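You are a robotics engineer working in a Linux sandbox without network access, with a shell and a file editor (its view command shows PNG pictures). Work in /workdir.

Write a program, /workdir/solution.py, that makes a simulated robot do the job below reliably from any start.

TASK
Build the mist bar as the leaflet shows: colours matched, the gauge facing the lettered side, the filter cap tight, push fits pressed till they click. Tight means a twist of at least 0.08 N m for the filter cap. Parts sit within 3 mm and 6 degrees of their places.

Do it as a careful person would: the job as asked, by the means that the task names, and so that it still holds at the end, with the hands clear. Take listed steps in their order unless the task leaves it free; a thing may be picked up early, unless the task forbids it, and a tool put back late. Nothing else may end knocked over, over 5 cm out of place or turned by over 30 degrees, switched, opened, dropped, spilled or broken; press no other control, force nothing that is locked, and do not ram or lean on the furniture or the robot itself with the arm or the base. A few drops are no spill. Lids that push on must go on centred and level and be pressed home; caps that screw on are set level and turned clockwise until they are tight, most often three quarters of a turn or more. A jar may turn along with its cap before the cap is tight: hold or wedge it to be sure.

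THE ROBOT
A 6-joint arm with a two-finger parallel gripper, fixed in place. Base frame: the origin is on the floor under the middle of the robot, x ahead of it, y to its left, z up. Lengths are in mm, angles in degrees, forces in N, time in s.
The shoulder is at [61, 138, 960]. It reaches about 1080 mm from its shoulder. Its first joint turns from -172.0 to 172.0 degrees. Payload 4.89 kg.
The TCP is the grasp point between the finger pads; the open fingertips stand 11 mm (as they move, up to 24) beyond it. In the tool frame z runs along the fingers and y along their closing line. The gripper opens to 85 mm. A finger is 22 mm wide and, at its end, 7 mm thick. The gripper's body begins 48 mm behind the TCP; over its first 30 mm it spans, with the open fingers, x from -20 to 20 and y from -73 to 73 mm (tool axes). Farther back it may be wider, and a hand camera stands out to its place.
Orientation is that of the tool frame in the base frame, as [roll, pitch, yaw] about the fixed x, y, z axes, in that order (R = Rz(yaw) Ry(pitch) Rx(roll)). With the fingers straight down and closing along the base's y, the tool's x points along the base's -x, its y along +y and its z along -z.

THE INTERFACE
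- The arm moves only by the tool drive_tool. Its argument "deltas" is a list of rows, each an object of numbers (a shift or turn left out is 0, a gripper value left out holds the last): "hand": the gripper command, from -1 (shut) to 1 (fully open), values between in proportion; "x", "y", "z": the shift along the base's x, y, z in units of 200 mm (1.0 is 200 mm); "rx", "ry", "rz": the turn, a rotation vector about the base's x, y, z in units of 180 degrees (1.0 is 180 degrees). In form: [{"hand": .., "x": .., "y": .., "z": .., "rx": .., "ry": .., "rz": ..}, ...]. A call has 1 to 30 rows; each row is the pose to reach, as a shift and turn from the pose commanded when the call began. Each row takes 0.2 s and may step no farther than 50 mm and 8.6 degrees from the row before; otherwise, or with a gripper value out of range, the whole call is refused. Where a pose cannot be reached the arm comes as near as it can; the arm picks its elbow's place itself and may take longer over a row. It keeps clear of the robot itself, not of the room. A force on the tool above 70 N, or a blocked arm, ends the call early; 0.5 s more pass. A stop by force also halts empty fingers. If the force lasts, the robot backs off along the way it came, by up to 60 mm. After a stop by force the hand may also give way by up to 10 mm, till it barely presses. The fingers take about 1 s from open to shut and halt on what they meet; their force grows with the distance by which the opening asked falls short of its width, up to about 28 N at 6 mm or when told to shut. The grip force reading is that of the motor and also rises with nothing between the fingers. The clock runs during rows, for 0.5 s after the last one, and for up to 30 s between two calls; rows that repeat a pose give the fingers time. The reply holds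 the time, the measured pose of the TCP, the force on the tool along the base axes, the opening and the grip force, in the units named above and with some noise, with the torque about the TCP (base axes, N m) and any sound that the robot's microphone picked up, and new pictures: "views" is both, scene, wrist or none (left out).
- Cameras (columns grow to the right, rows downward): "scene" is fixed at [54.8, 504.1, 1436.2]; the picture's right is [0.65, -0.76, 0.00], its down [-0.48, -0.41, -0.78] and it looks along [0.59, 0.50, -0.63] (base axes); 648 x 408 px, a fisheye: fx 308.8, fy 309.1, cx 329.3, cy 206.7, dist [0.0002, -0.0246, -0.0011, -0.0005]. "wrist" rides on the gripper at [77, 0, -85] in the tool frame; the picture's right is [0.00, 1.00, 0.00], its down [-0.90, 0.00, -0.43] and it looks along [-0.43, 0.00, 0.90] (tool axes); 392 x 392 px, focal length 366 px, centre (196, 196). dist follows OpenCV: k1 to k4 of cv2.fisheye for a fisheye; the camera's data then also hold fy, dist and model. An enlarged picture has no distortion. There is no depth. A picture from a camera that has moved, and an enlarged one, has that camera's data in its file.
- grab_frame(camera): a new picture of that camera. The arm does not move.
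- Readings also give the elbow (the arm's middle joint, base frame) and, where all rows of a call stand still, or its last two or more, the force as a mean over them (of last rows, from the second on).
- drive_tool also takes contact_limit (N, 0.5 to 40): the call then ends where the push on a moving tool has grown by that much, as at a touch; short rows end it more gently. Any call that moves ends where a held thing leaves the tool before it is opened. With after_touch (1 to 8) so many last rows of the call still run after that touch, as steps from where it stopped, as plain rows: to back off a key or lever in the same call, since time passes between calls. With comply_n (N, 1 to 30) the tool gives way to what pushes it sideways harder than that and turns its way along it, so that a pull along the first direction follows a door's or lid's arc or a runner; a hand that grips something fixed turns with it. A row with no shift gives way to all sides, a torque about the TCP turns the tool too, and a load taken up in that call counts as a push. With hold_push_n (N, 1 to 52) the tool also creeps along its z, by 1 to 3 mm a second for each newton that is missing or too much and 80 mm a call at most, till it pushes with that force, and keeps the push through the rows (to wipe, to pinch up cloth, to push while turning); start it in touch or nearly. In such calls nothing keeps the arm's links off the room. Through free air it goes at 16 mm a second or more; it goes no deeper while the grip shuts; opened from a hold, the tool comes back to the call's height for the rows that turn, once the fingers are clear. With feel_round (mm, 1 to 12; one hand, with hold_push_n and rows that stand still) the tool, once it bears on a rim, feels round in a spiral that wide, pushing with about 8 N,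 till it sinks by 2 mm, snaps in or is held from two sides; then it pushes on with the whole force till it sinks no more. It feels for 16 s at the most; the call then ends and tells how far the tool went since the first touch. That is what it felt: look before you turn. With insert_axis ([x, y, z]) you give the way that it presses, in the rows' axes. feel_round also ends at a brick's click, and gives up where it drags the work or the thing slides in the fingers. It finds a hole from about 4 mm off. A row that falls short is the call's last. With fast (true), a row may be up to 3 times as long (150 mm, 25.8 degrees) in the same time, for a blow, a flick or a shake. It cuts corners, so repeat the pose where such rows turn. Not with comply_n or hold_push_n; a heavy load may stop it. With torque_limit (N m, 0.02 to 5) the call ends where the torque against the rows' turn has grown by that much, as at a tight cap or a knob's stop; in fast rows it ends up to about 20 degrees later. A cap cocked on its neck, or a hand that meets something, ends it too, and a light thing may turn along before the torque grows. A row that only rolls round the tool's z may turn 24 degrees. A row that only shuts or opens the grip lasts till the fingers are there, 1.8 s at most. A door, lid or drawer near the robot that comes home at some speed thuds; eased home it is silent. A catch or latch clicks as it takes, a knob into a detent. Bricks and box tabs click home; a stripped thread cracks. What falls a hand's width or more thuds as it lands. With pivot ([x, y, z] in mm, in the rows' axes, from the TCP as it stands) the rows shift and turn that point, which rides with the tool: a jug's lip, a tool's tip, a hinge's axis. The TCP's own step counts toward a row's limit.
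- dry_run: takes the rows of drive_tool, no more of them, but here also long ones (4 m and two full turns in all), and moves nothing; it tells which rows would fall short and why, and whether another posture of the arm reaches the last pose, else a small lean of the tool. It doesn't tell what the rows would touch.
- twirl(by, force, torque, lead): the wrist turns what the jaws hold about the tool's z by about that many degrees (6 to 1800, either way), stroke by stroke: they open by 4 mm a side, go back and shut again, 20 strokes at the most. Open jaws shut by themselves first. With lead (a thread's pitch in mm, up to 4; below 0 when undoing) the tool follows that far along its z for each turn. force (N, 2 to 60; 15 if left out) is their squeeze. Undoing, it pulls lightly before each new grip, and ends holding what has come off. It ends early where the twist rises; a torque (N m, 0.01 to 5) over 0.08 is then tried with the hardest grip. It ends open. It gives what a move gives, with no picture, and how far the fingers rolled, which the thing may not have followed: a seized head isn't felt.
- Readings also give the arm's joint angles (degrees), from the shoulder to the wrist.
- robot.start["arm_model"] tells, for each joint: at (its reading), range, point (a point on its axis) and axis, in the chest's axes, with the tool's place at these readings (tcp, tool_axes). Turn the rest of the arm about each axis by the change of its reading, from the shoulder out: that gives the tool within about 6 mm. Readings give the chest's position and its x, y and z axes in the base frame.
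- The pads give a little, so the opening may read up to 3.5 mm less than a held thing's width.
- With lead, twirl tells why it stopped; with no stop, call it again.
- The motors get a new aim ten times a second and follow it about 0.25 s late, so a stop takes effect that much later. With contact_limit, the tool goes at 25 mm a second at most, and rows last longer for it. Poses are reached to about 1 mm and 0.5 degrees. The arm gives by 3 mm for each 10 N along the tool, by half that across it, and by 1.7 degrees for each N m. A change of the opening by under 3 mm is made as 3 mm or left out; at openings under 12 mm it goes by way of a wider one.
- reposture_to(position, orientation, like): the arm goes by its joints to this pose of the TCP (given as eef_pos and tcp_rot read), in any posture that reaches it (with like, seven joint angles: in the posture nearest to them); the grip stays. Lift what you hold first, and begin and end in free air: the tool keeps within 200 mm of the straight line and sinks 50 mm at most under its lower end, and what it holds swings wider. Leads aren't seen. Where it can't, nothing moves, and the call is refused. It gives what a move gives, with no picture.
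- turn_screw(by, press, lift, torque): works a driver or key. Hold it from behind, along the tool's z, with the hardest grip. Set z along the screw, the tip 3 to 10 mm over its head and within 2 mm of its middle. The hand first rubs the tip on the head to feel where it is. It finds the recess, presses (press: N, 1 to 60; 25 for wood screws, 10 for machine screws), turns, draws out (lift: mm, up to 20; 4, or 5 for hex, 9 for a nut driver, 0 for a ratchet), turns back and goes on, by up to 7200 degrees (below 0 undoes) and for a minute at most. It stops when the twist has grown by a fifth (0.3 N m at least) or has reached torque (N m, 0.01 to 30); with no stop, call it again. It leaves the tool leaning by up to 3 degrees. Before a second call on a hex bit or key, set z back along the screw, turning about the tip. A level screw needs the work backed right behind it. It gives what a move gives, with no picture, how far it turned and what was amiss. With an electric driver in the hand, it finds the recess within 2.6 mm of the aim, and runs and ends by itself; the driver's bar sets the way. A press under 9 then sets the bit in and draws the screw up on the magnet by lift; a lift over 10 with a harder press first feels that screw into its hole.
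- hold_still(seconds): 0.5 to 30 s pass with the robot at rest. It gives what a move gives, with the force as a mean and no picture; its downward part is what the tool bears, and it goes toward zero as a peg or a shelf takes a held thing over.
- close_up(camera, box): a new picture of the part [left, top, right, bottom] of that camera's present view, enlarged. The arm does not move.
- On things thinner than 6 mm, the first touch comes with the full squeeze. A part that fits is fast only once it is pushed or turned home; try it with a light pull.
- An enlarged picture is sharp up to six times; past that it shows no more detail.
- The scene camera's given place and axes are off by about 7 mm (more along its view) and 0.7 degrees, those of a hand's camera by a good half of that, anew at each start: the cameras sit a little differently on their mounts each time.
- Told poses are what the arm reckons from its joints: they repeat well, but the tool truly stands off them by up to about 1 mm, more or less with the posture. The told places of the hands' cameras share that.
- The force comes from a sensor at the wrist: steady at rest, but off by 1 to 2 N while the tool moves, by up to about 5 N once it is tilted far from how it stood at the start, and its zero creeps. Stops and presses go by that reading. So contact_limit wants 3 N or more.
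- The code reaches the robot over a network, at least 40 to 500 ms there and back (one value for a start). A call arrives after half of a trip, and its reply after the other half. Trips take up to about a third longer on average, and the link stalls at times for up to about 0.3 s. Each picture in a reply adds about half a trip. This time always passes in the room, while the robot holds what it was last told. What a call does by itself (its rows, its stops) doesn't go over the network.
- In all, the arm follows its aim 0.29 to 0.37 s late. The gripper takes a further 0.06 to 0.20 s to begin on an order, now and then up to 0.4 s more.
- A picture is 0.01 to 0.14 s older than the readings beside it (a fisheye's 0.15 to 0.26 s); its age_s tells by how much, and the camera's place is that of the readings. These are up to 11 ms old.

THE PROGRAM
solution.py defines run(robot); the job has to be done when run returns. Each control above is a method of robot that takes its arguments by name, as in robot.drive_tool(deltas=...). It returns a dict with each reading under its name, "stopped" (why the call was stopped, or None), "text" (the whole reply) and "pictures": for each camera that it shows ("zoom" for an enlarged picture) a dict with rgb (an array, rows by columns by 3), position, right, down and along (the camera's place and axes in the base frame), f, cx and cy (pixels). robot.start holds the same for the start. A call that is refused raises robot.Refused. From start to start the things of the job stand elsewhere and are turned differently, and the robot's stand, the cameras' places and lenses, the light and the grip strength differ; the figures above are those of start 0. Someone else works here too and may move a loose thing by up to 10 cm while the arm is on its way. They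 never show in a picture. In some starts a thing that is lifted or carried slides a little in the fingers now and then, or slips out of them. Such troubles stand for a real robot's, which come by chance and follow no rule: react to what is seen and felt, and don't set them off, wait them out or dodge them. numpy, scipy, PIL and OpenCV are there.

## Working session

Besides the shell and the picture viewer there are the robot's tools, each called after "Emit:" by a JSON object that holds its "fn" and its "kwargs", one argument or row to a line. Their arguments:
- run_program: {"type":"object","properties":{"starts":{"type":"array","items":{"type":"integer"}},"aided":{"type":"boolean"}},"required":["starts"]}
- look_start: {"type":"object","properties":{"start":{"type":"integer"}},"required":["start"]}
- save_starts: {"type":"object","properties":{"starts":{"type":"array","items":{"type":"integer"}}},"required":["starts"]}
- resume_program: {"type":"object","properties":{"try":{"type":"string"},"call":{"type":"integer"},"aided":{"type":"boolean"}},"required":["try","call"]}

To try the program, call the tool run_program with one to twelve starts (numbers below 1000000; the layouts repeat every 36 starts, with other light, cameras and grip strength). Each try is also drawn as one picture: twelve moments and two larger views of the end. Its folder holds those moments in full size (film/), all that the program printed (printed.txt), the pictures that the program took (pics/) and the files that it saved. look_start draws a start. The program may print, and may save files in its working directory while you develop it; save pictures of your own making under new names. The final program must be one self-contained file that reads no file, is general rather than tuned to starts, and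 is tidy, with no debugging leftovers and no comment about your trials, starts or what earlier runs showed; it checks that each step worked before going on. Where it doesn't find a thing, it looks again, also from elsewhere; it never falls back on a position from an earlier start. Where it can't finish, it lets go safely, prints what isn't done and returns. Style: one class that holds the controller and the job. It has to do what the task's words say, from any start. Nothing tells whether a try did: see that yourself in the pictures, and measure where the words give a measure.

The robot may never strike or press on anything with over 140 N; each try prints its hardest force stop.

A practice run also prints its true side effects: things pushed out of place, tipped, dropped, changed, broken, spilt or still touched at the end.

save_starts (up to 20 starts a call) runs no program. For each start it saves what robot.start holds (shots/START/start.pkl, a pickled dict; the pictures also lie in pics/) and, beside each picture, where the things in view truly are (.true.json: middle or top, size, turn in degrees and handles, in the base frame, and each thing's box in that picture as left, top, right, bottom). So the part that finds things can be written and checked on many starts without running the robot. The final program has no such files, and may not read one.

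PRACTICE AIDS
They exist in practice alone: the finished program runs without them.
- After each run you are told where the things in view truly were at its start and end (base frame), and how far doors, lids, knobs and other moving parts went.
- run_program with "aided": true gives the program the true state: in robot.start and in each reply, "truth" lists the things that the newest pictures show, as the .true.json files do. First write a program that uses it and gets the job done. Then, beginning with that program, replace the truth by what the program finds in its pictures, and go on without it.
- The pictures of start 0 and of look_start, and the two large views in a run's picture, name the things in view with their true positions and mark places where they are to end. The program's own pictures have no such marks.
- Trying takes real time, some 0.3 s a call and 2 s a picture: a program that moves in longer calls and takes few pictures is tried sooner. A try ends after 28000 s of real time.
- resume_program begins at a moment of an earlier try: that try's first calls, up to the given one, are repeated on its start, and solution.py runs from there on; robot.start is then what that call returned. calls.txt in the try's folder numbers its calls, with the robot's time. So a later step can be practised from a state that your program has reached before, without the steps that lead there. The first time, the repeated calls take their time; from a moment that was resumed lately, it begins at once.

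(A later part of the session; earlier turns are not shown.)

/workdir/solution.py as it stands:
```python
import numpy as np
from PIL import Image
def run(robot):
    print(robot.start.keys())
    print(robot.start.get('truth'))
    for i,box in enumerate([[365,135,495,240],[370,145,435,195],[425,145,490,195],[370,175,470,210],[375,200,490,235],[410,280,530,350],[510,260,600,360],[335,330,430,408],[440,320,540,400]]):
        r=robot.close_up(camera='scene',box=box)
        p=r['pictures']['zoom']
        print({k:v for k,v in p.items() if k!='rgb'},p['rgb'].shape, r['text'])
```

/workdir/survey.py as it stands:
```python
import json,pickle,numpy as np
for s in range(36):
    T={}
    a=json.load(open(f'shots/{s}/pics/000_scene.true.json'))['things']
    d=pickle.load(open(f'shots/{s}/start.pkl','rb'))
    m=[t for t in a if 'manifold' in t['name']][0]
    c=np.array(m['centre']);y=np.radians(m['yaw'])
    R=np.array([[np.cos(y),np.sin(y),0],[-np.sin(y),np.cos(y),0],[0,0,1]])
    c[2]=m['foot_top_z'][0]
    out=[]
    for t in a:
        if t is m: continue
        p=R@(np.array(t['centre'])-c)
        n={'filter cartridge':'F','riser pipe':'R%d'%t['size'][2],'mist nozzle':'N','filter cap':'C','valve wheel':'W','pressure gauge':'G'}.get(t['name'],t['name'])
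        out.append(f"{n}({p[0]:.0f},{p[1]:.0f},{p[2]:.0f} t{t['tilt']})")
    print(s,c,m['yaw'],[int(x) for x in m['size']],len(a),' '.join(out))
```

View /workdir/tmp/m0.png

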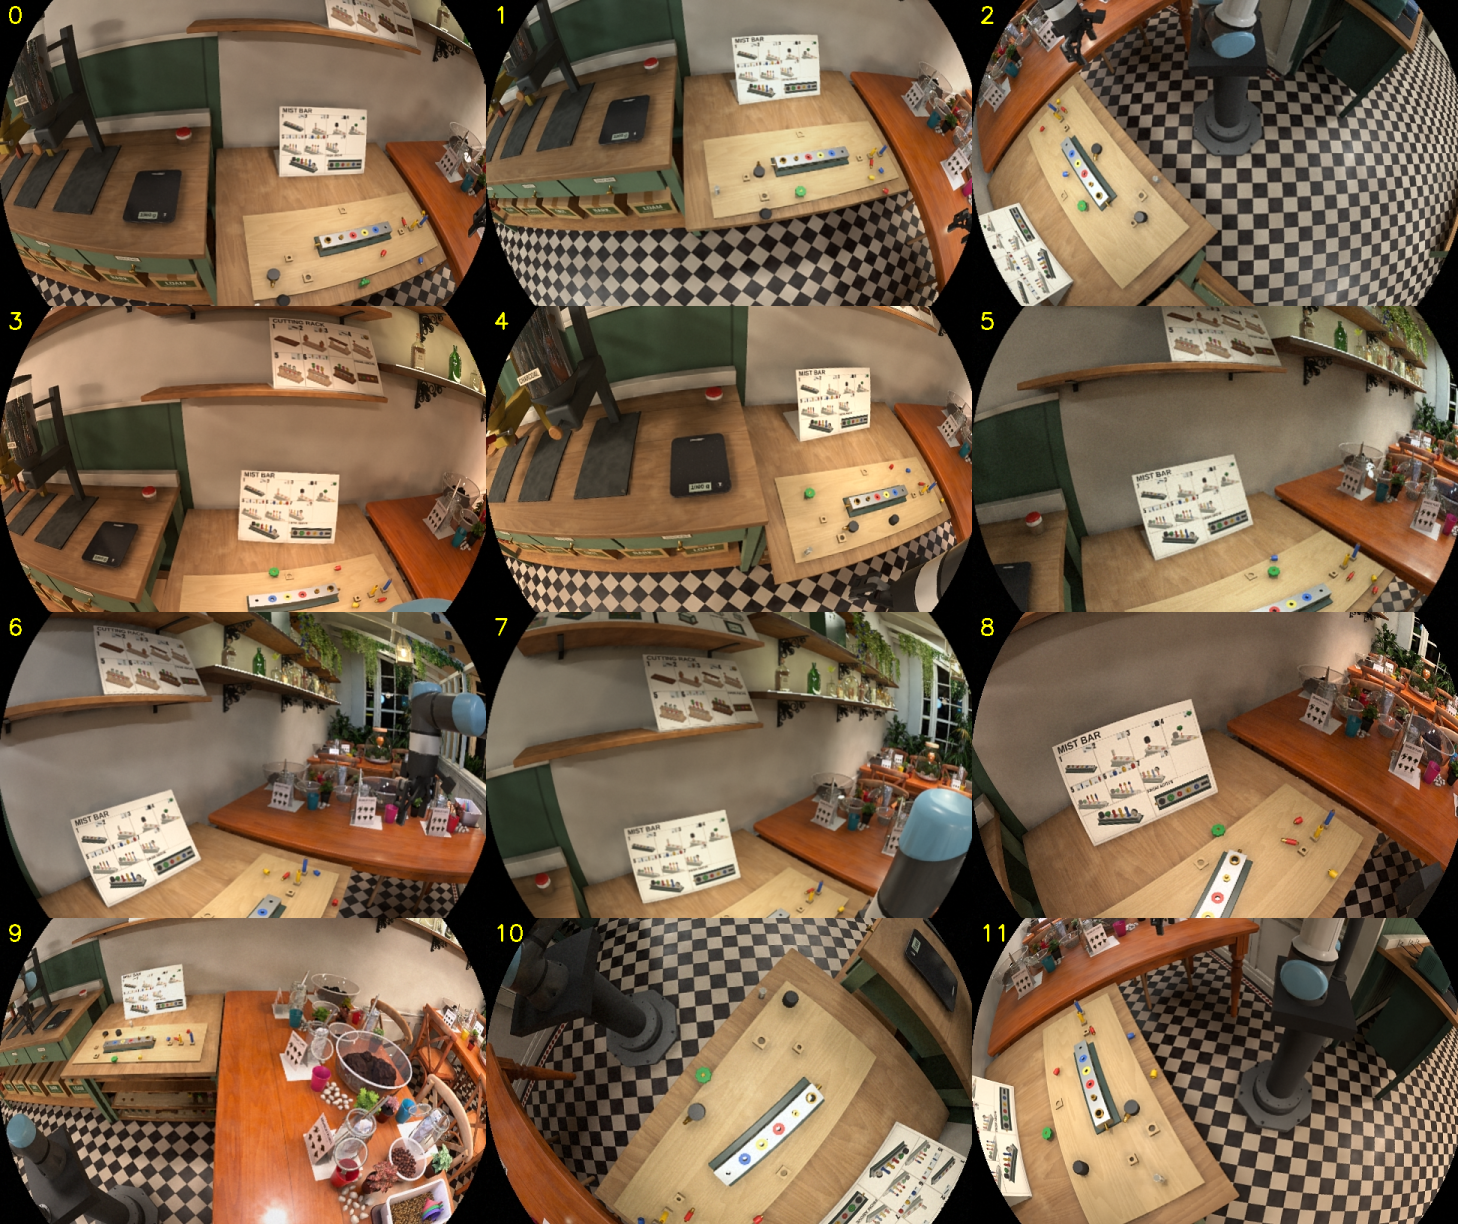

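View /workdir/tmp/m1.png

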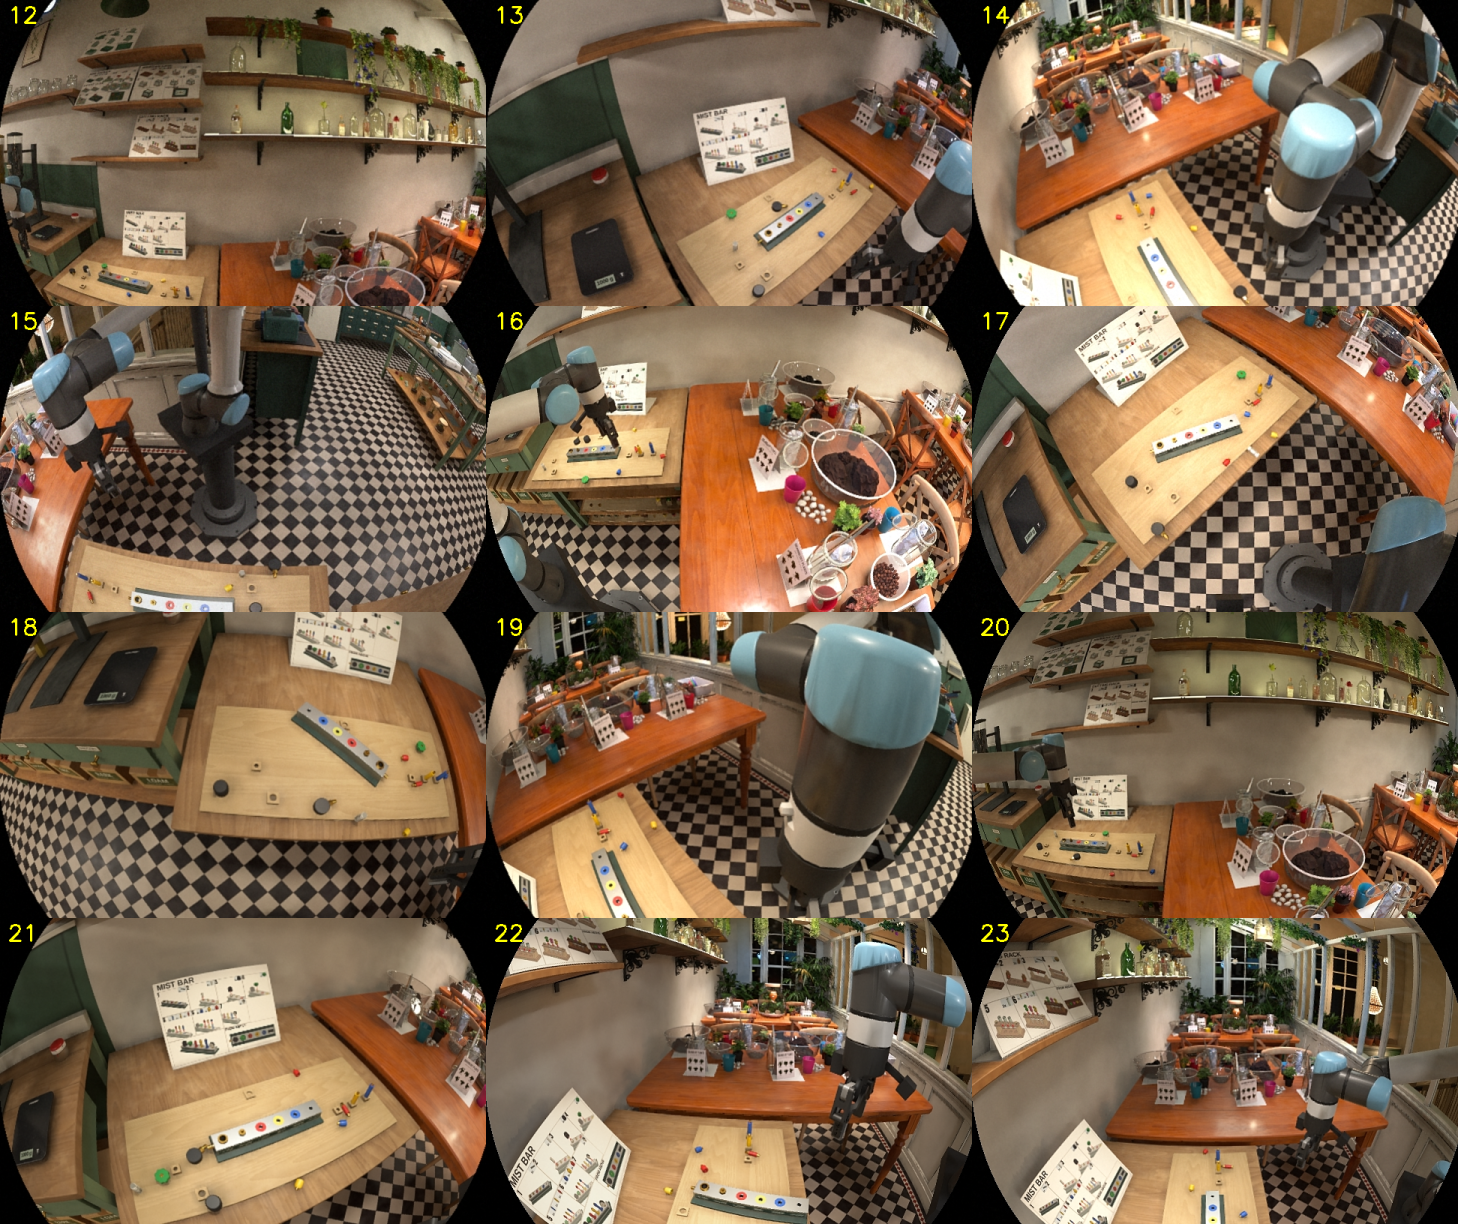

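View /workdir/tmp/m2.png

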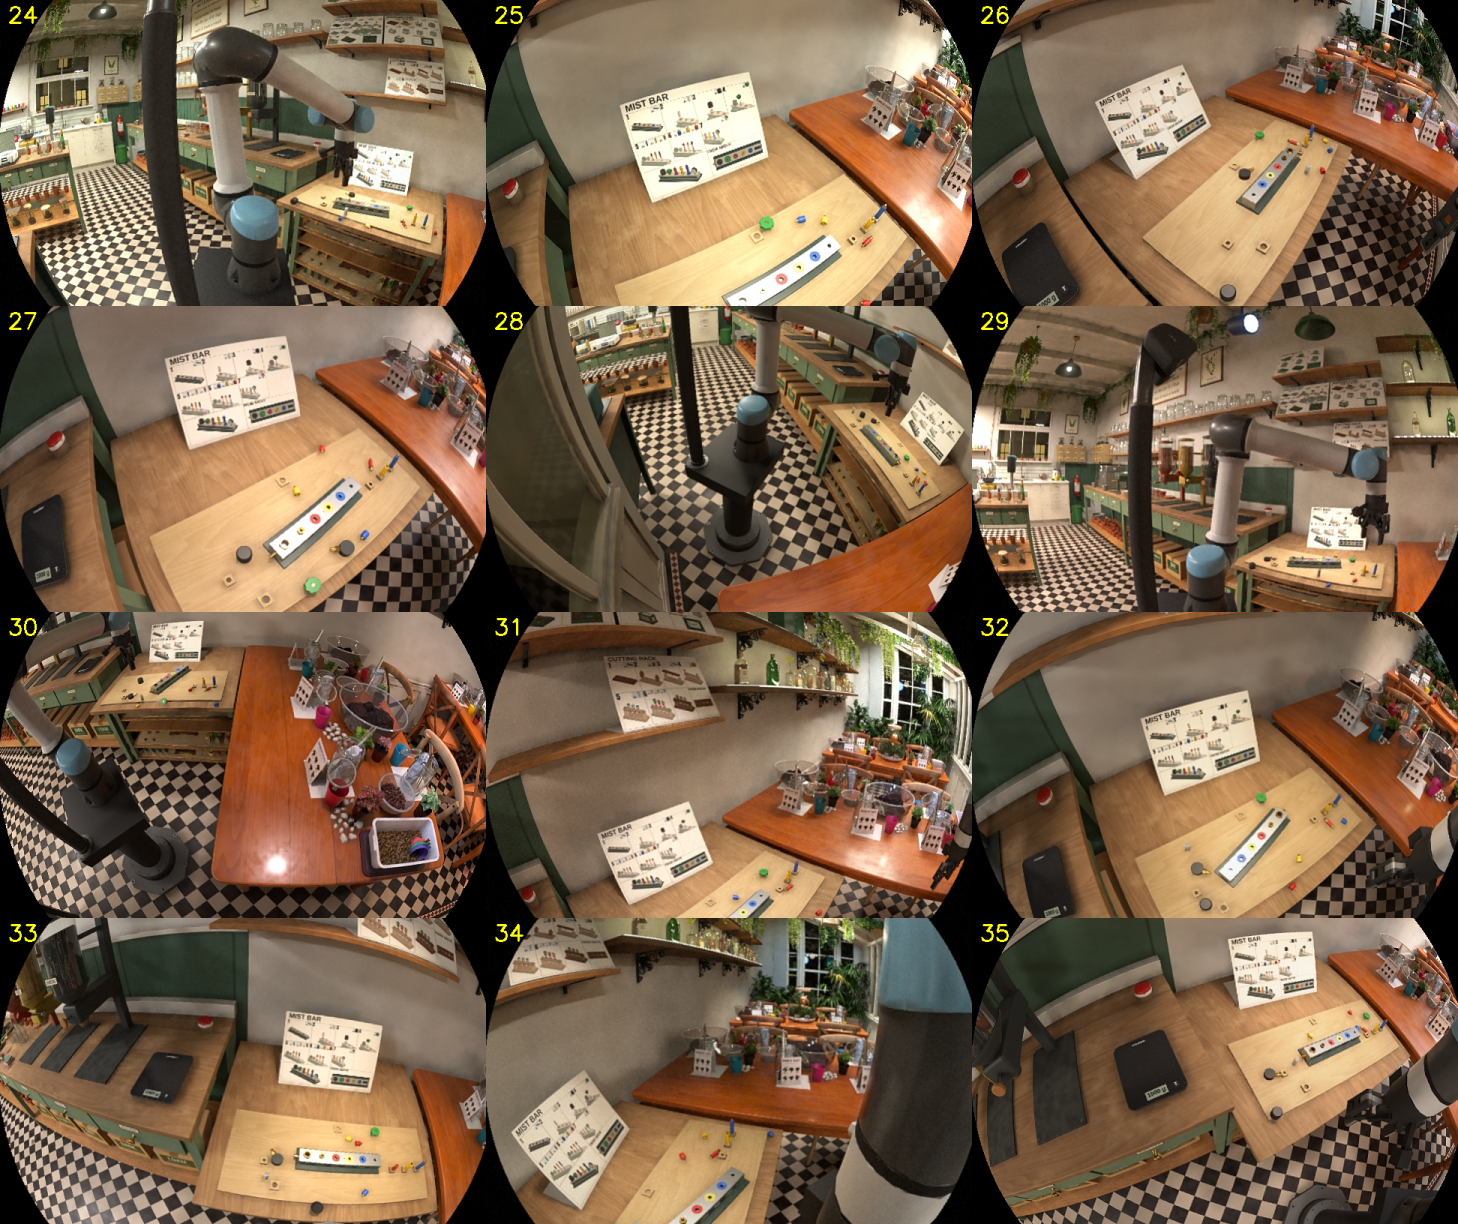

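```bash
cd /workdir
cat > lib0.py <<'E'
import numpy as np, pickle
from scipy.spatial.transform import Rotation as Rot
def tool_R(yaw, tilt=0.0, roll=0.0):
    "tool x (camera side) points to azimuth yaw; tilt about tool y"
    a=np.radians(yaw)
    x=np.array([np.cos(a),np.sin(a),0]);z=np.array([0,0,-1.]);y=np.cross(z,x)
    return np.c_[x,y,z]@Rot.from_euler('y',tilt,degrees=True).as_matrix()@Rot.from_euler('x',roll,degrees=True).as_matrix()
class Arm:
    def __init__(s,robot):
        s.r=robot; s.last=robot.start; s.sync(); s.hand=1.0
    def meas(s):
        return np.array(s.last['eef_pos'],float),Rot.from_euler('xyz',s.last['tcp_rot'],degrees=True).as_matrix()
    def sync(s): s.p,s.R=s.meas()
    def go(s,p,R=None,hand=None,step=45.,astep=8.,hold=0,**kw):
        p=np.array(p,float); R=s.R if R is None else R
        if hand is not None: s.hand=hand
        while True:
            d=p-s.p; rv=Rot.from_matrix(R@s.R.T).as_rotvec(degrees=True)
            n=max(1,int(np.ceil(max(np.linalg.norm(d)/step,np.linalg.norm(rv)/astep))))
            m=min(n,30-hold)
            rows=[]
            for i in list(range(1,m+1))+[m]*hold:
                f=i/n
                rows.append(dict(hand=s.hand,x=d[0]*f/200,y=d[1]*f/200,z=d[2]*f/200,rx=rv[0]*f/180,ry=rv[1]*f/180,rz=rv[2]*f/180))
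            k=dict(kw)
            if m<n: k.pop('views',None)
            s.last=s.r.drive_tool(deltas=rows,**k)
            if s.last['stopped']:
                s.sync(); return s.last
            s.p=s.p+d*m/n; s.R=Rot.from_rotvec(rv*m/n,degrees=True).as_matrix()@s.R
            if m==n: return s.last
    def look(s,pt,dist,R,**kw):
        al=R@np.array([-0.43,0,0.903]); c=np.array(pt)-al*dist
        return s.go(c-R@np.array([77,0,-85.]),R,**kw)
def proj(pic,P):
    d=np.array(P)-pic['position']; z=d@pic['along']
    return np.stack([pic['cx']+pic['f']*(d@pic['right'])/z,pic['cy']+pic['f']*(d@pic['down'])/z],-1)
E
cat lib0.py > solution.py; cat >> solution.py <<'E'
import time
def run(robot):
    a=Arm(robot); T=robot.start['truth']
    t0=time.time()
    def show(r): print(round(time.time()-t0,1),r['text'].replace('\n',' | '),'\n   cmd',a.p.round(1))
    M=np.array(T[0]['centre'])
    r=a.look(M,450,tool_R(225),views='wrist',hold=2);show(r)
    r=robot.close_up(camera='wrist',box=[0,0,392,392]);show(r);print(r['pictures']['zoom']['rgb'].shape)
    u=np.array([np.cos(np.radians(-43)),np.sin(np.radians(-43)),0])
    pts=[M+u*k+[0,0,28] for k in (-125,-75,-25,125)]+[np.array(t['centre']) for t in T[1:]]
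    for P in pts:
        for tilt in (25,-25):
            az=np.degrees(np.arctan2(P[1],P[0]-60))+180
            up=a.p.copy()
            r=a.look(P,240,tool_R(az,tilt),views='none',hold=2);show(r)
            r=robot.close_up(camera='wrist',box=[196-55,196-55,196+55,196+55]);show(r)
E
```

```text
(no output)
```

Emit:
{"fn": "run_program", "kwargs": {
  "starts": [0],
  "aided": true
}}

```text
start 0: the program ran to its end; ended at 85 s after 58 calls; force stops 0; side effects: none; picture: runs/005_start0/film.png
truly, at the start (base frame, mm): mist bar manifold middle [592.0, 446.0, 760.0], turned -43.0 degrees; filter cartridge middle [194.0, 571.0, 728.0], turned -41.0 degrees; riser pipe middle [790.0, 276.0, 739.0], turned -54.0 degrees; mist nozzle middle [593.0, 320.0, 741.0], turned -97.0 degrees; riser pipe middle [779.0, 235.0, 763.0], turned -43.0 degrees; mist nozzle middle [916.0, 184.0, 729.0], turned -88.0 degrees; riser pipe middle [822.0, 194.0, 769.0], turned -43.0 degrees; mist nozzle middle [656.0, 141.0, 730.0], turned 119.0 degrees; filter cap middle [261.0, 532.0, 742.0], turned 116.0 degrees; valve wheel middle [456.0, 342.0, 738.0], turned 133.0 degrees; pressure gauge middle [302.0, 601.0, 741.0], turned 122.0 degrees
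truly, at the end (base frame, mm): mist bar manifold middle [592.0, 446.0, 760.0], turned -43.0 degrees; filter cartridge middle [194.0, 571.0, 728.0], turned -41.0 degrees; riser pipe middle [790.0, 276.0, 739.0], turned -54.0 degrees; mist nozzle middle [593.0, 320.0, 741.0], turned -97.0 degrees; riser pipe middle [779.0, 235.0, 763.0], turned -43.0 degrees; mist nozzle middle [916.0, 184.0, 729.0], turned -88.0 degrees; riser pipe middle [822.0, 194.0, 769.0], turned -43.0 degrees; mist nozzle middle [656.0, 141.0, 730.0], turned 119.0 degrees; filter cap middle [261.0, 532.0, 742.0], turned 116.0 degrees; valve wheel middle [456.0, 342.0, 738.0], turned 133.0 degrees; pressure gauge middle [302.0, 601.0, 741.0], turned 122.0 degrees; mist bar board middle [603.0, 450.0, 732.0], turned -43.0 degrees
truly, parts that move: saucers drawer slides from 0 (shut) to 270 (open) mm: 0 at the start, 0 to 0 on the way, 0 at the end
 it has an f, cx and cy of its own 
   cmd [232.9 457.7 850.3]
92.0 clock: 76.4 | eef_pos: [417.6, 369.6, 870.3] | tcp_rot: [179.3, -13.4, -136.8] | contact_force: [0.1, -0.4, 0.2] | mean force: [0.36, -0.74, 0.3] | moment: [0.04, 0.01, 0.0] | finger_gap: 85.0 | grasp_force: 0.0 | joint angles: [31.8, 19.4, 0.0, 107.0, 113.1, 92.0, -11.1] | elbow: [175.9, 80.0, 1360.9] | joints allow a turn about the tool's z of: [180.0, -160.0] | chest position: [-0.1, -0.1, 959.9] | chest axes: [[1.0, 0.0, 0.0], [0.0, 1.0, 0.0], [0.0, 0.0, 1.0]] 
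   cmd [480.2 362.9 868.5]
93.6 3.56 times; it has an f, cx and cy of its own 
   cmd [480.2 362.9 868.5]
95.2 clock: 78.8 | eef_pos: [335.1, 298.7, 848.7] | tcp_rot: [-178.2, 35.3, -136.2] | contact_force: [-1.8, 2.8, -0.4] | moment: [-0.3, -0.26, -0.25] | finger_gap: 85.0 | grasp_force: 0.0 | joint angles: [20.8, 11.1, 0.0, 159.1, 203.8, 78.7, -19.0] | elbow: [134.0, 35.0, 1377.1] | out of reach, approached as far as the arm can: row 7 (row 7: the arm would meet the robot's body; short by 3.0 mm and 1.0 degrees) | joints allow a turn about the tool's z of: [190.0, -150.0] | chest position: [-0.1, -0.1, 959.9] | chest axes: [[1.0, 0.0, 0.0], [0.0, 1.0, 0.0], [0.0, 0.0, 1.0]] 
   cmd [395.9 290.1 846.3]
96.0 3.56 times; it has an f, cx and cy of its own 
   cmd [395.9 290.1 846.3]
98.6 clock: 81.8 | eef_pos: [252.9, 639.3, 873.9] | tcp_rot: [179.4, -14.9, -109.7] | contact_force: [0.0, -0.3, 0.7] | mean force: [-0.62, 0.02, 1.07] | moment: [0.07, -0.01, 0.02] | finger_gap: 85.0 | grasp_force: 0.0 | joint angles: [62.2, 38.2, 0.0, 75.9, 99.3, 91.5, -7.8] | elbow: [177.0, 236.0, 1294.0] | joints allow a turn about the tool's z of: [180.0, -160.0] | chest position: [-0.1, 0.0, 959.9] | chest axes: [[1.0, 0.0, 0.0], [0.0, 1.0, 0.0], [0.0, 0.0, 1.0]] 
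   cmd [313.9 630.6 871.5]
100.1 3.56 times; it has an f, cx and cy of its own 
   cmd [313.9 630.6 871.5]
102.1 clock: 84.7 | eef_pos: [211.7, 535.9, 851.7] | tcp_rot: [-178.4, 35.1, -109.3] | contact_force: [-0.2, 1.4, -0.6] | mean force: [-0.71, 1.1, 0.4] | moment: [-0.12, -0.08, -0.05] | finger_gap: 85.0 | grasp_force: 0.0 | joint angles: [57.6, 22.2, 0.0, 134.7, 191.6, 84.0, -10.8] | elbow: [140.0, 139.0, 1353.1] | joints allow a turn about the tool's z of: [180.0, -160.0] | chest position: [-0.1, -0.1, 959.9] | chest axes: [[1.0, 0.0, 0.0], [0.0, 1.0, 0.0], [0.0, 0.0, 1.0]] 
   cmd [272.3 527.3 849.3]
102.8 3.56 times; it has an f, cx and cy of its own 
   cmd [272.3 527.3 849.3]
```

```bash
cd /workdir; sed -e 's/| chest position.*//' runs/005_start0/printed.txt | grep -v "own" | cut -c1-420 | head -14;  grep -o "out of reach[^|]*" runs/005_start0/printed.txt; cat > sheet.py <<'E'
import sys,cv2,numpy as np,glob
def sheet(files,out,cols=4,size=None):
    ims=[]
    for f in files:
        im=cv2.imread(f)
        if size: im=cv2.resize(im,(size,int(size*im.shape[0]/im.shape[1])),interpolation=cv2.INTER_AREA)
        cv2.putText(im,f.split('/')[-1][:-4],(4,14),0,.45,(0,255,255),1); ims.append(im)
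    h=max(i.shape[0] for i in ims);w=max(i.shape[1] for i in ims)
    ims=[cv2.copyMakeBorder(i,0,h-i.shape[0],0,w-i.shape[1],0) for i in ims]
    while len(ims)%cols: ims.append(ims[0]*0)
    cv2.imwrite(out,np.vstack([np.hstack(ims[i:i+cols]) for i in range(0,len(ims),cols)]))
if __name__=='__main__':
    sheet(sys.argv[4:],sys.argv[1],int(sys.argv[2]),int(sys.argv[3]))
E
python3 sheet.py tmp/a.png 5 300 $(ls runs/005_start0/pics/*.png | tail -n +3 | head -15); python3 -c "
import cv2;print(cv2.imread('runs/005_start0/pics/004_zoom.png').shape)"
```

```text
3.0 clock: 2.3 | eef_pos: [509.7, 364.3, 1081.3] | tcp_rot: [-180.0, 0.0, -134.9] | contact_force: [-0.3, 0.2, 0.6] | mean force: [-0.06, 0.47, 0.35] | moment: [-0.05, -0.05, 0.01] | finger_gap: 85.0 | grasp_force: 0.1 | joint angles: [25.6, 10.1, 0.0, 87.9, 98.1, 90.0, -19.5] | elbow: [124.1, 39.0, 1377.9] | joints allow a turn about the tool's z of: [190.0, -150.0] 
   cmd [ 509.6  363.6 1081.4]
   cmd [ 509.6  363.6 1081.4]
(392, 392, 3)
6.0 clock: 5.0 | eef_pos: [520.6, 555.7, 918.1] | tcp_rot: [-179.8, -25.0, -129.7] | contact_force: [0.2, -1.4, 1.5] | mean force: [0.24, -0.75, 1.57] | moment: [0.24, -0.03, -0.05] | finger_gap: 85.0 | grasp_force: 0.0 | joint angles: [41.0, 51.6, 0.0, 45.0, 71.9, 94.1, -8.4] | elbow: [306.9, 224.1, 1223.7] | joints allow a turn about the tool's z of: [180.0, -160.0] 
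   cmd [521.  555.8 918.5]
   cmd [521.  555.8 918.5]
10.1 clock: 7.8 | eef_pos: [449.8, 469.7, 896.7] | tcp_rot: [-180.0, 24.9, -129.7] | contact_force: [0.1, 2.0, 0.2] | mean force: [-0.74, 1.78, 0.32] | moment: [-0.27, 0.01, -0.07] | finger_gap: 85.0 | grasp_force: 0.0 | joint angles: [35.0, 18.3, 0.0, 119.0, 161.4, 83.7, -13.9] | elbow: [165.1, 81.9, 1364.1] | joints allow a turn about the tool's z of: [190.0, -160.0] 
   cmd [449.9 470.1 896.3]
   cmd [449.9 470.1 896.3]
13.3 clock: 10.6 | eef_pos: [559.3, 520.3, 918.4] | tcp_rot: [179.8, -25.0, -133.9] | contact_force: [0.5, -0.7, 0.7] | mean force: [0.19, -1.33, 1.74] | moment: [0.11, 0.04, -0.04] | finger_gap: 85.0 | grasp_force: 0.1 | joint angles: [36.8, 51.4, 0.0, 45.2, 71.9, 93.8, -8.5] | elbow: [321.9, 204.0, 1225.0] | joints allow a turn about the tool's z of: [180.0, -160.0] 
   cmd [559.3 520.2 918.5]
   cmd [559.3 520.2 918.5]
17.2 clock: 13.4 | eef_pos: [482.3, 440.0, 896.5] | tcp_rot: [-179.9, 24.9, -133.8] | contact_force: [-0.6, 1.5, -0.2] | mean force: [-0.75, 1.56, 0.45] | moment: [-0.19, -0.11, -0.09] | finger_gap: 85.0 | grasp_force: 0.1 | joint angles: [30.9, 18.3, 0.0, 119.1, 161.5, 83.7, -13.9] | elbow: [171.1, 74.9, 1363.9] | joints allow a turn about the tool's z of: [190.0, -160.0] 
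out of reach, approached as far as the arm can: row 16 (row 16: joint 3 at its end (1 is at the shoulder); short by 12.0 mm and 1.0 degrees) 
out of reach, approached as far as the arm can: row 6 (row 6: the arm is stretched; short by 16.0 mm and 3.0 degrees) 
out of reach, approached as far as the arm can: row 7 (row 7: the arm would meet the robot's body; short by 3.0 mm and 1.0 degrees) 
(392, 392, 3)
```

View /workdir/tmp/a.png

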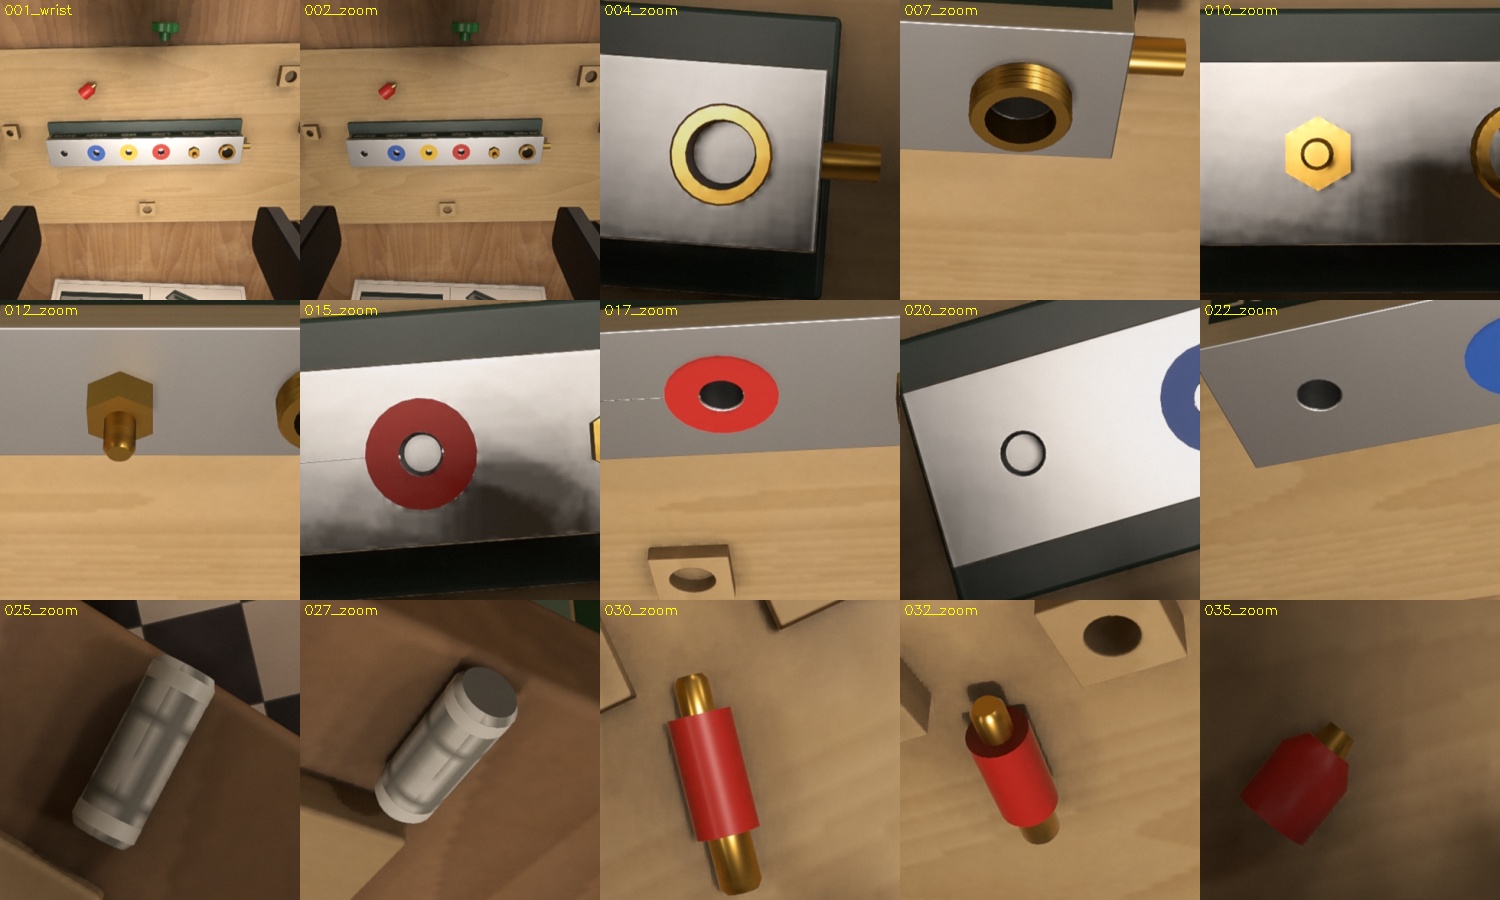

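```bash
cd /workdir; python3 sheet.py tmp/a.png 5 300 $(ls runs/005_start0/pics/*.png | tail -n +18 | head -15)
```

```text
(no output)
```

View /workdir/tmp/a.png

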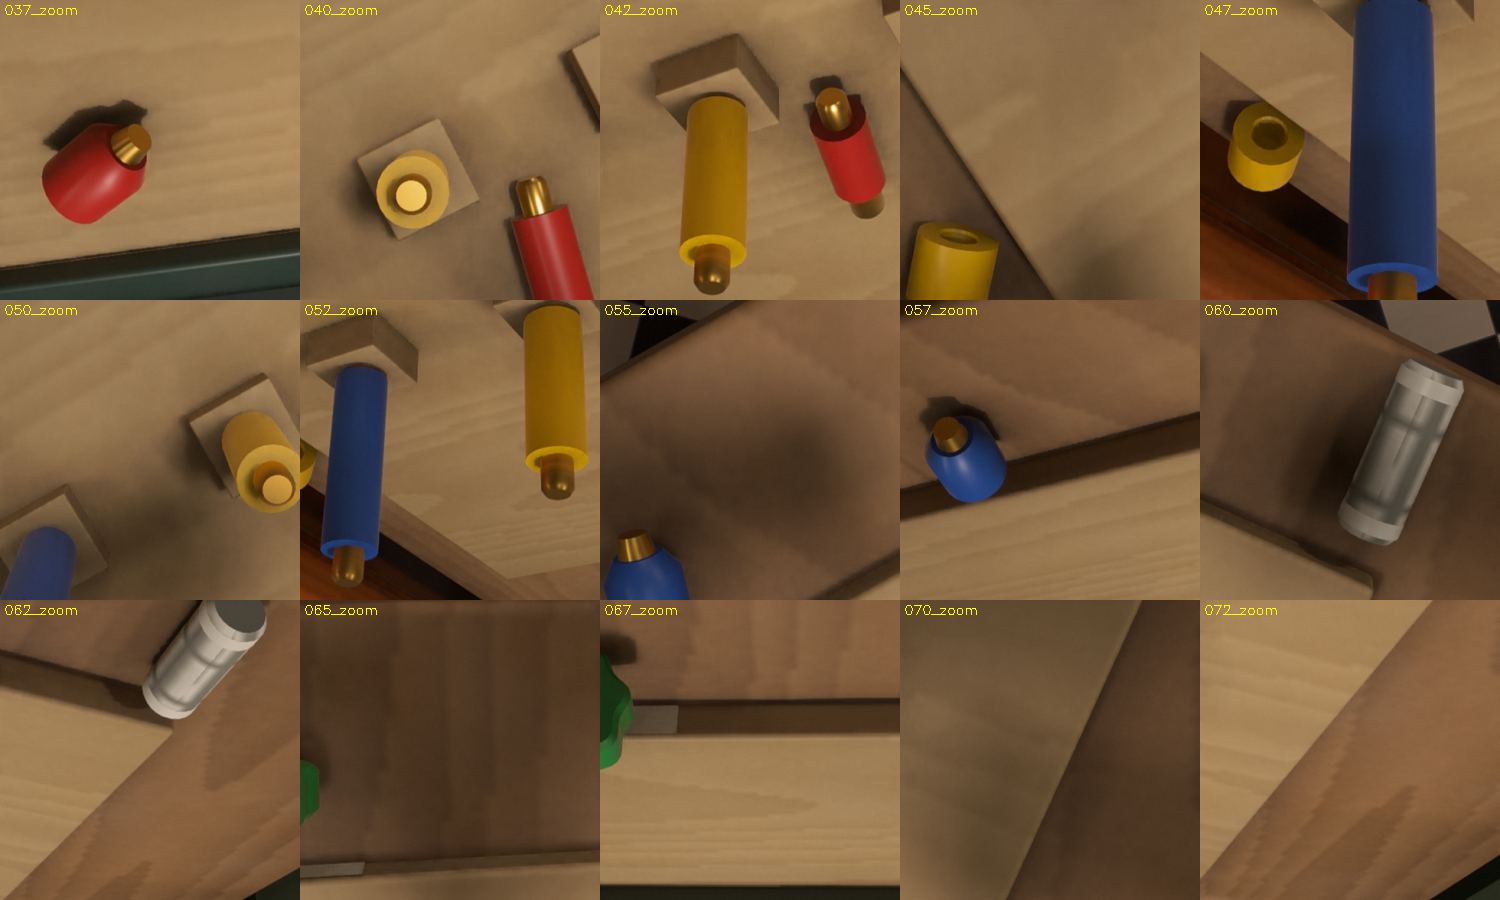

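```bash
cd /workdir
cat > lib0.py <<'E'
import numpy as np, pickle, time
from scipy.spatial.transform import Rotation as Rot
def rot(v): return Rot.from_rotvec(v,degrees=True).as_matrix()
def tool_R(yaw, tilt=0.0, roll=0.0):
    "tool x (camera side) points to azimuth yaw; tilt>0: camera high"
    a=np.radians(yaw)
    x=np.array([np.cos(a),np.sin(a),0]);z=np.array([0,0,-1.]);y=np.cross(z,x)
    return np.c_[x,y,z]@rot([0,tilt,0])@rot([roll,0,0])
O=np.array([60,0,960.])
def ik(p,R):
    W=p-242*R[:,2]-O; rho=np.hypot(W[0],W[1])
    if rho<200: return None
    q1=np.arctan2(W[1],W[0])-np.arcsin(134/rho)
    B=rot([0,0,-np.degrees(q1)]); W=B@W; z=B@R[:,2]; x=B@R[:,0]
    q6=np.arccos(np.clip(z[1],-1,1)); ph=np.arctan2(-z[0],-z[2])
    e=np.array([np.cos(ph),0,-np.sin(ph)])
    q7=np.arctan2(x@np.cross(z,-e),x@-e)
    P=W-100*e; d=np.hypot(P[0],P[2]); c=(d*d-425**2-392**2)/(2*425*392)
    if abs(c)>1: return None
    q4=np.arccos(c); q2=np.arctan2(P[0],P[2])-np.arctan2(392*np.sin(q4),425+392*c)
    return np.degrees([q1,q2,q4,q2+q4-ph,q6,q7])
def fkR(q):
    return rot([0,0,q[0]])@rot([0,q[1]+q[2]-q[3],0])@rot([90-q[4],0,0])@rot([0,0,-q[5]])@np.diag([-1.,1,-1])
def ok(p,R):
    q=ik(p,R)
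    return q is not None and 15<q[2]<150 and 20<q[4]<160 and abs(q[5])<170
class Arm:
    def __init__(s,robot):
        s.r=robot; s.last=robot.start; s.sync(); s.hand=1.0; s.shots=[]
    def meas(s):
        return np.array(s.last['eef_pos'],float),Rot.from_euler('xyz',s.last['tcp_rot'],degrees=True).as_matrix()
    def sync(s): s.p,s.R=s.meas()
    def run(s,poses,**kw):
        while poses:
            part,poses=poses[:30],poses[30:]
            rows=[]
            for p,R in part:
                d=(p-s.p)/200; rv=Rot.from_matrix(R@s.R.T).as_rotvec(degrees=True)/180
                rows.append(dict(hand=s.hand,x=d[0],y=d[1],z=d[2],rx=rv[0],ry=rv[1],rz=rv[2]))
            s.last=s.r.drive_tool(deltas=rows,**kw)
            if s.last['stopped'] or 'out of reach' in s.last['text']:
                print('STOP',s.last['stopped'],s.last['text'].replace('\n',' | ')[:600]); s.sync(); break
            s.p,s.R=part[-1]
        return s.last
    def go(s,p,R=None,hand=None,step=45.,astep=8.,hold=0,**kw):
        p=np.array(p,float); R=s.R if R is None else R
        if hand is not None: s.hand=hand
        q0,q1=ik(s.p,s.R),ik(p,R)
        n=1
        while True:
            if np.allclose(R,s.R,atol=1e-6): P=[(s.p+(p-s.p)*i/n,R) for i in range(n+1)]
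            else: P=[(s.p+(p-s.p)*i/n,fkR(q0+(q1-q0)*i/n)) for i in range(n+1)]
            if all(np.linalg.norm(a[0]-b[0])<=step and np.degrees(Rot.from_matrix(a[1]@b[1].T).magnitude())<=astep for a,b in zip(P,P[1:])): break
            n+=1
        return s.run(P[1:]+[P[-1]]*hold,**kw)
    def pose_for(s,pt,dist,R):
        al=R@np.array([-0.43,0,0.903]); c=np.array(pt)-al*dist
        return c-R@np.array([77,0,-85.])
    def shot(s,tag,box=None,cam='wrist'):
        r=s.r.close_up(camera=cam,box=[float(b) for b in box]) if box is not None else s.r.grab_frame(camera=cam)
        pic=dict(r['pictures']['zoom' if box is not None else cam]); pic['tag']=tag; pic['tcp'],pic['R']=s.meas(); pic['truth']=r.get('truth'); pic['gap']=s.last['finger_gap']
        s.shots.append(pic); return pic
    def save(s): pickle.dump(s.shots,open('shots.pkl','wb'))
def proj(pic,P):
    d=np.array(P)-pic['position']; z=d@pic['along']
    return np.stack([pic['cx']+pic['f']*(d@pic['right'])/z,pic['cy']+pic['f']*(d@pic['down'])/z],-1)
E
python3 - <<'E'
from lib0 import *
for s in (0,1,5,9):
    d=pickle.load(open(f'shots/{s}/start.pkl','rb'))
    p=np.array(d['eef_pos']);R=Rot.from_euler('xyz',d['tcp_rot'],degrees=True).as_matrix()
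    q=ik(p,R);print(q.round(1),d['joint angles'],np.abs(fkR(q)-R).max())
R=Rot.from_euler('xyz',[-178.2, 35.3, -136.2],degrees=True).as_matrix();q=ik(np.array([335.1, 298.7, 848.7]),R);print(q,[20.8, 11.1, 0.0, 159.1, 203.8, 78.7, -19.0],np.abs(fkR(q)-R).max())
print(tool_R(180,25))
E
cat lib0.py > solution.py; cat >> solution.py <<'E'
def run(robot):
    a=Arm(robot); T=robot.start['truth']; t0=time.time()
    # overview
    for az in (15,40,65):
        u=np.array([np.cos(np.radians(az)),np.sin(np.radians(az)),0])
        R=tool_R(az+180,5); p=O*[1,1,0]+u*560+[0,0,1230]
        a.go(p,R,hold=2); pic=a.shot('over')
        for t in pic['truth']:
            if not any(np.allclose(t['centre'],k['centre'],atol=3) for k in T): T.append(t)
    m=[t for t in T if 'manifold' in t['name']][0]
    M=np.array(m['centre'])+[0,0,14]; az=np.degrees(np.arctan2(M[1],M[0]-60))+180
    for dy,tilt,roll,dist in [(0,25,0,300),(0,-20,0,280),(80,5,0,280),(150,25,0,300),(150,-10,0,280),(-80,5,0,280),(-150,5,0,280),(0,10,30,260),(0,10,-30,260),(0,5,0,420)]:
        R=tool_R(az+dy,tilt,roll); p=a.pose_for(M,dist,R)
        if not ok(p,R): print('skip',dy,tilt); continue
        a.go(p,R,hold=3); a.shot('cal')
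        h=366*115/dist
        a.shot('calz',[196-h,196-h,196+h,196+h])
    a.go(a.p+[0,0,20])
    for t in T:
        if 'manifold' in t['name'] or 'board' in t['name']: continue
        P=np.array(t['centre']); az=np.degrees(np.arctan2(P[1],P[0]-60))+180
        n=0
        for dy,tilt,roll in [(0,20,0),(0,-10,0),(0,0,20),(0,0,-20),(0,-20,0),(0,5,0)]:
            R=tool_R(az+dy,tilt,roll); p=a.pose_for(P,290,R)
            if not ok(p,R) or n>=2: continue
            n+=1
            a.go(p,R,hold=3); h=366*(max(t['size'])/2+14)/290
            a.shot('part:'+t['name'],[196-h,196-h,196+h,196+h])
    a.shots[0]['all']=T
    a.save(); print('real',time.time()-t0,t0)
E
```

```text
[ -0.5  -6.3 104.1  97.9  90.   -0.5] [-0.5, -6.2, 0.0, 104.1, 97.8, 90.0, -0.5] 2.220446049250313e-16
[-18.2  -9.6 121.2 111.7  90.  -18.2] [-18.1, -9.5, 0.0, 121.2, 111.7, 90.0, -18.2] 4.440892098500626e-16
[  5.4 -17.8 119.  101.2  90.    5.4] [5.4, -17.8, 0.0, 119.0, 101.2, 90.0, 5.5] 1.2246467991473532e-16
[61.8  8.1 91.7 99.8 90.  61.8] [61.8, 8.1, 0.0, 91.7, 99.8, 90.0, 61.8] 1.333996671511682e-16
[ 20.78172929  11.13871993 159.129771   203.96076683  78.64220318
 -18.99613826] [20.8, 11.1, 0.0, 159.1, 203.8, 78.7, -19.0] 3.885780586188048e-16
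[[-9.06307787e-01  1.22464680e-16 -4.22618262e-01]
 [ 1.10990693e-16  1.00000000e+00  5.17558102e-17]
 [ 4.22618262e-01  0.00000000e+00 -9.06307787e-01]]
```

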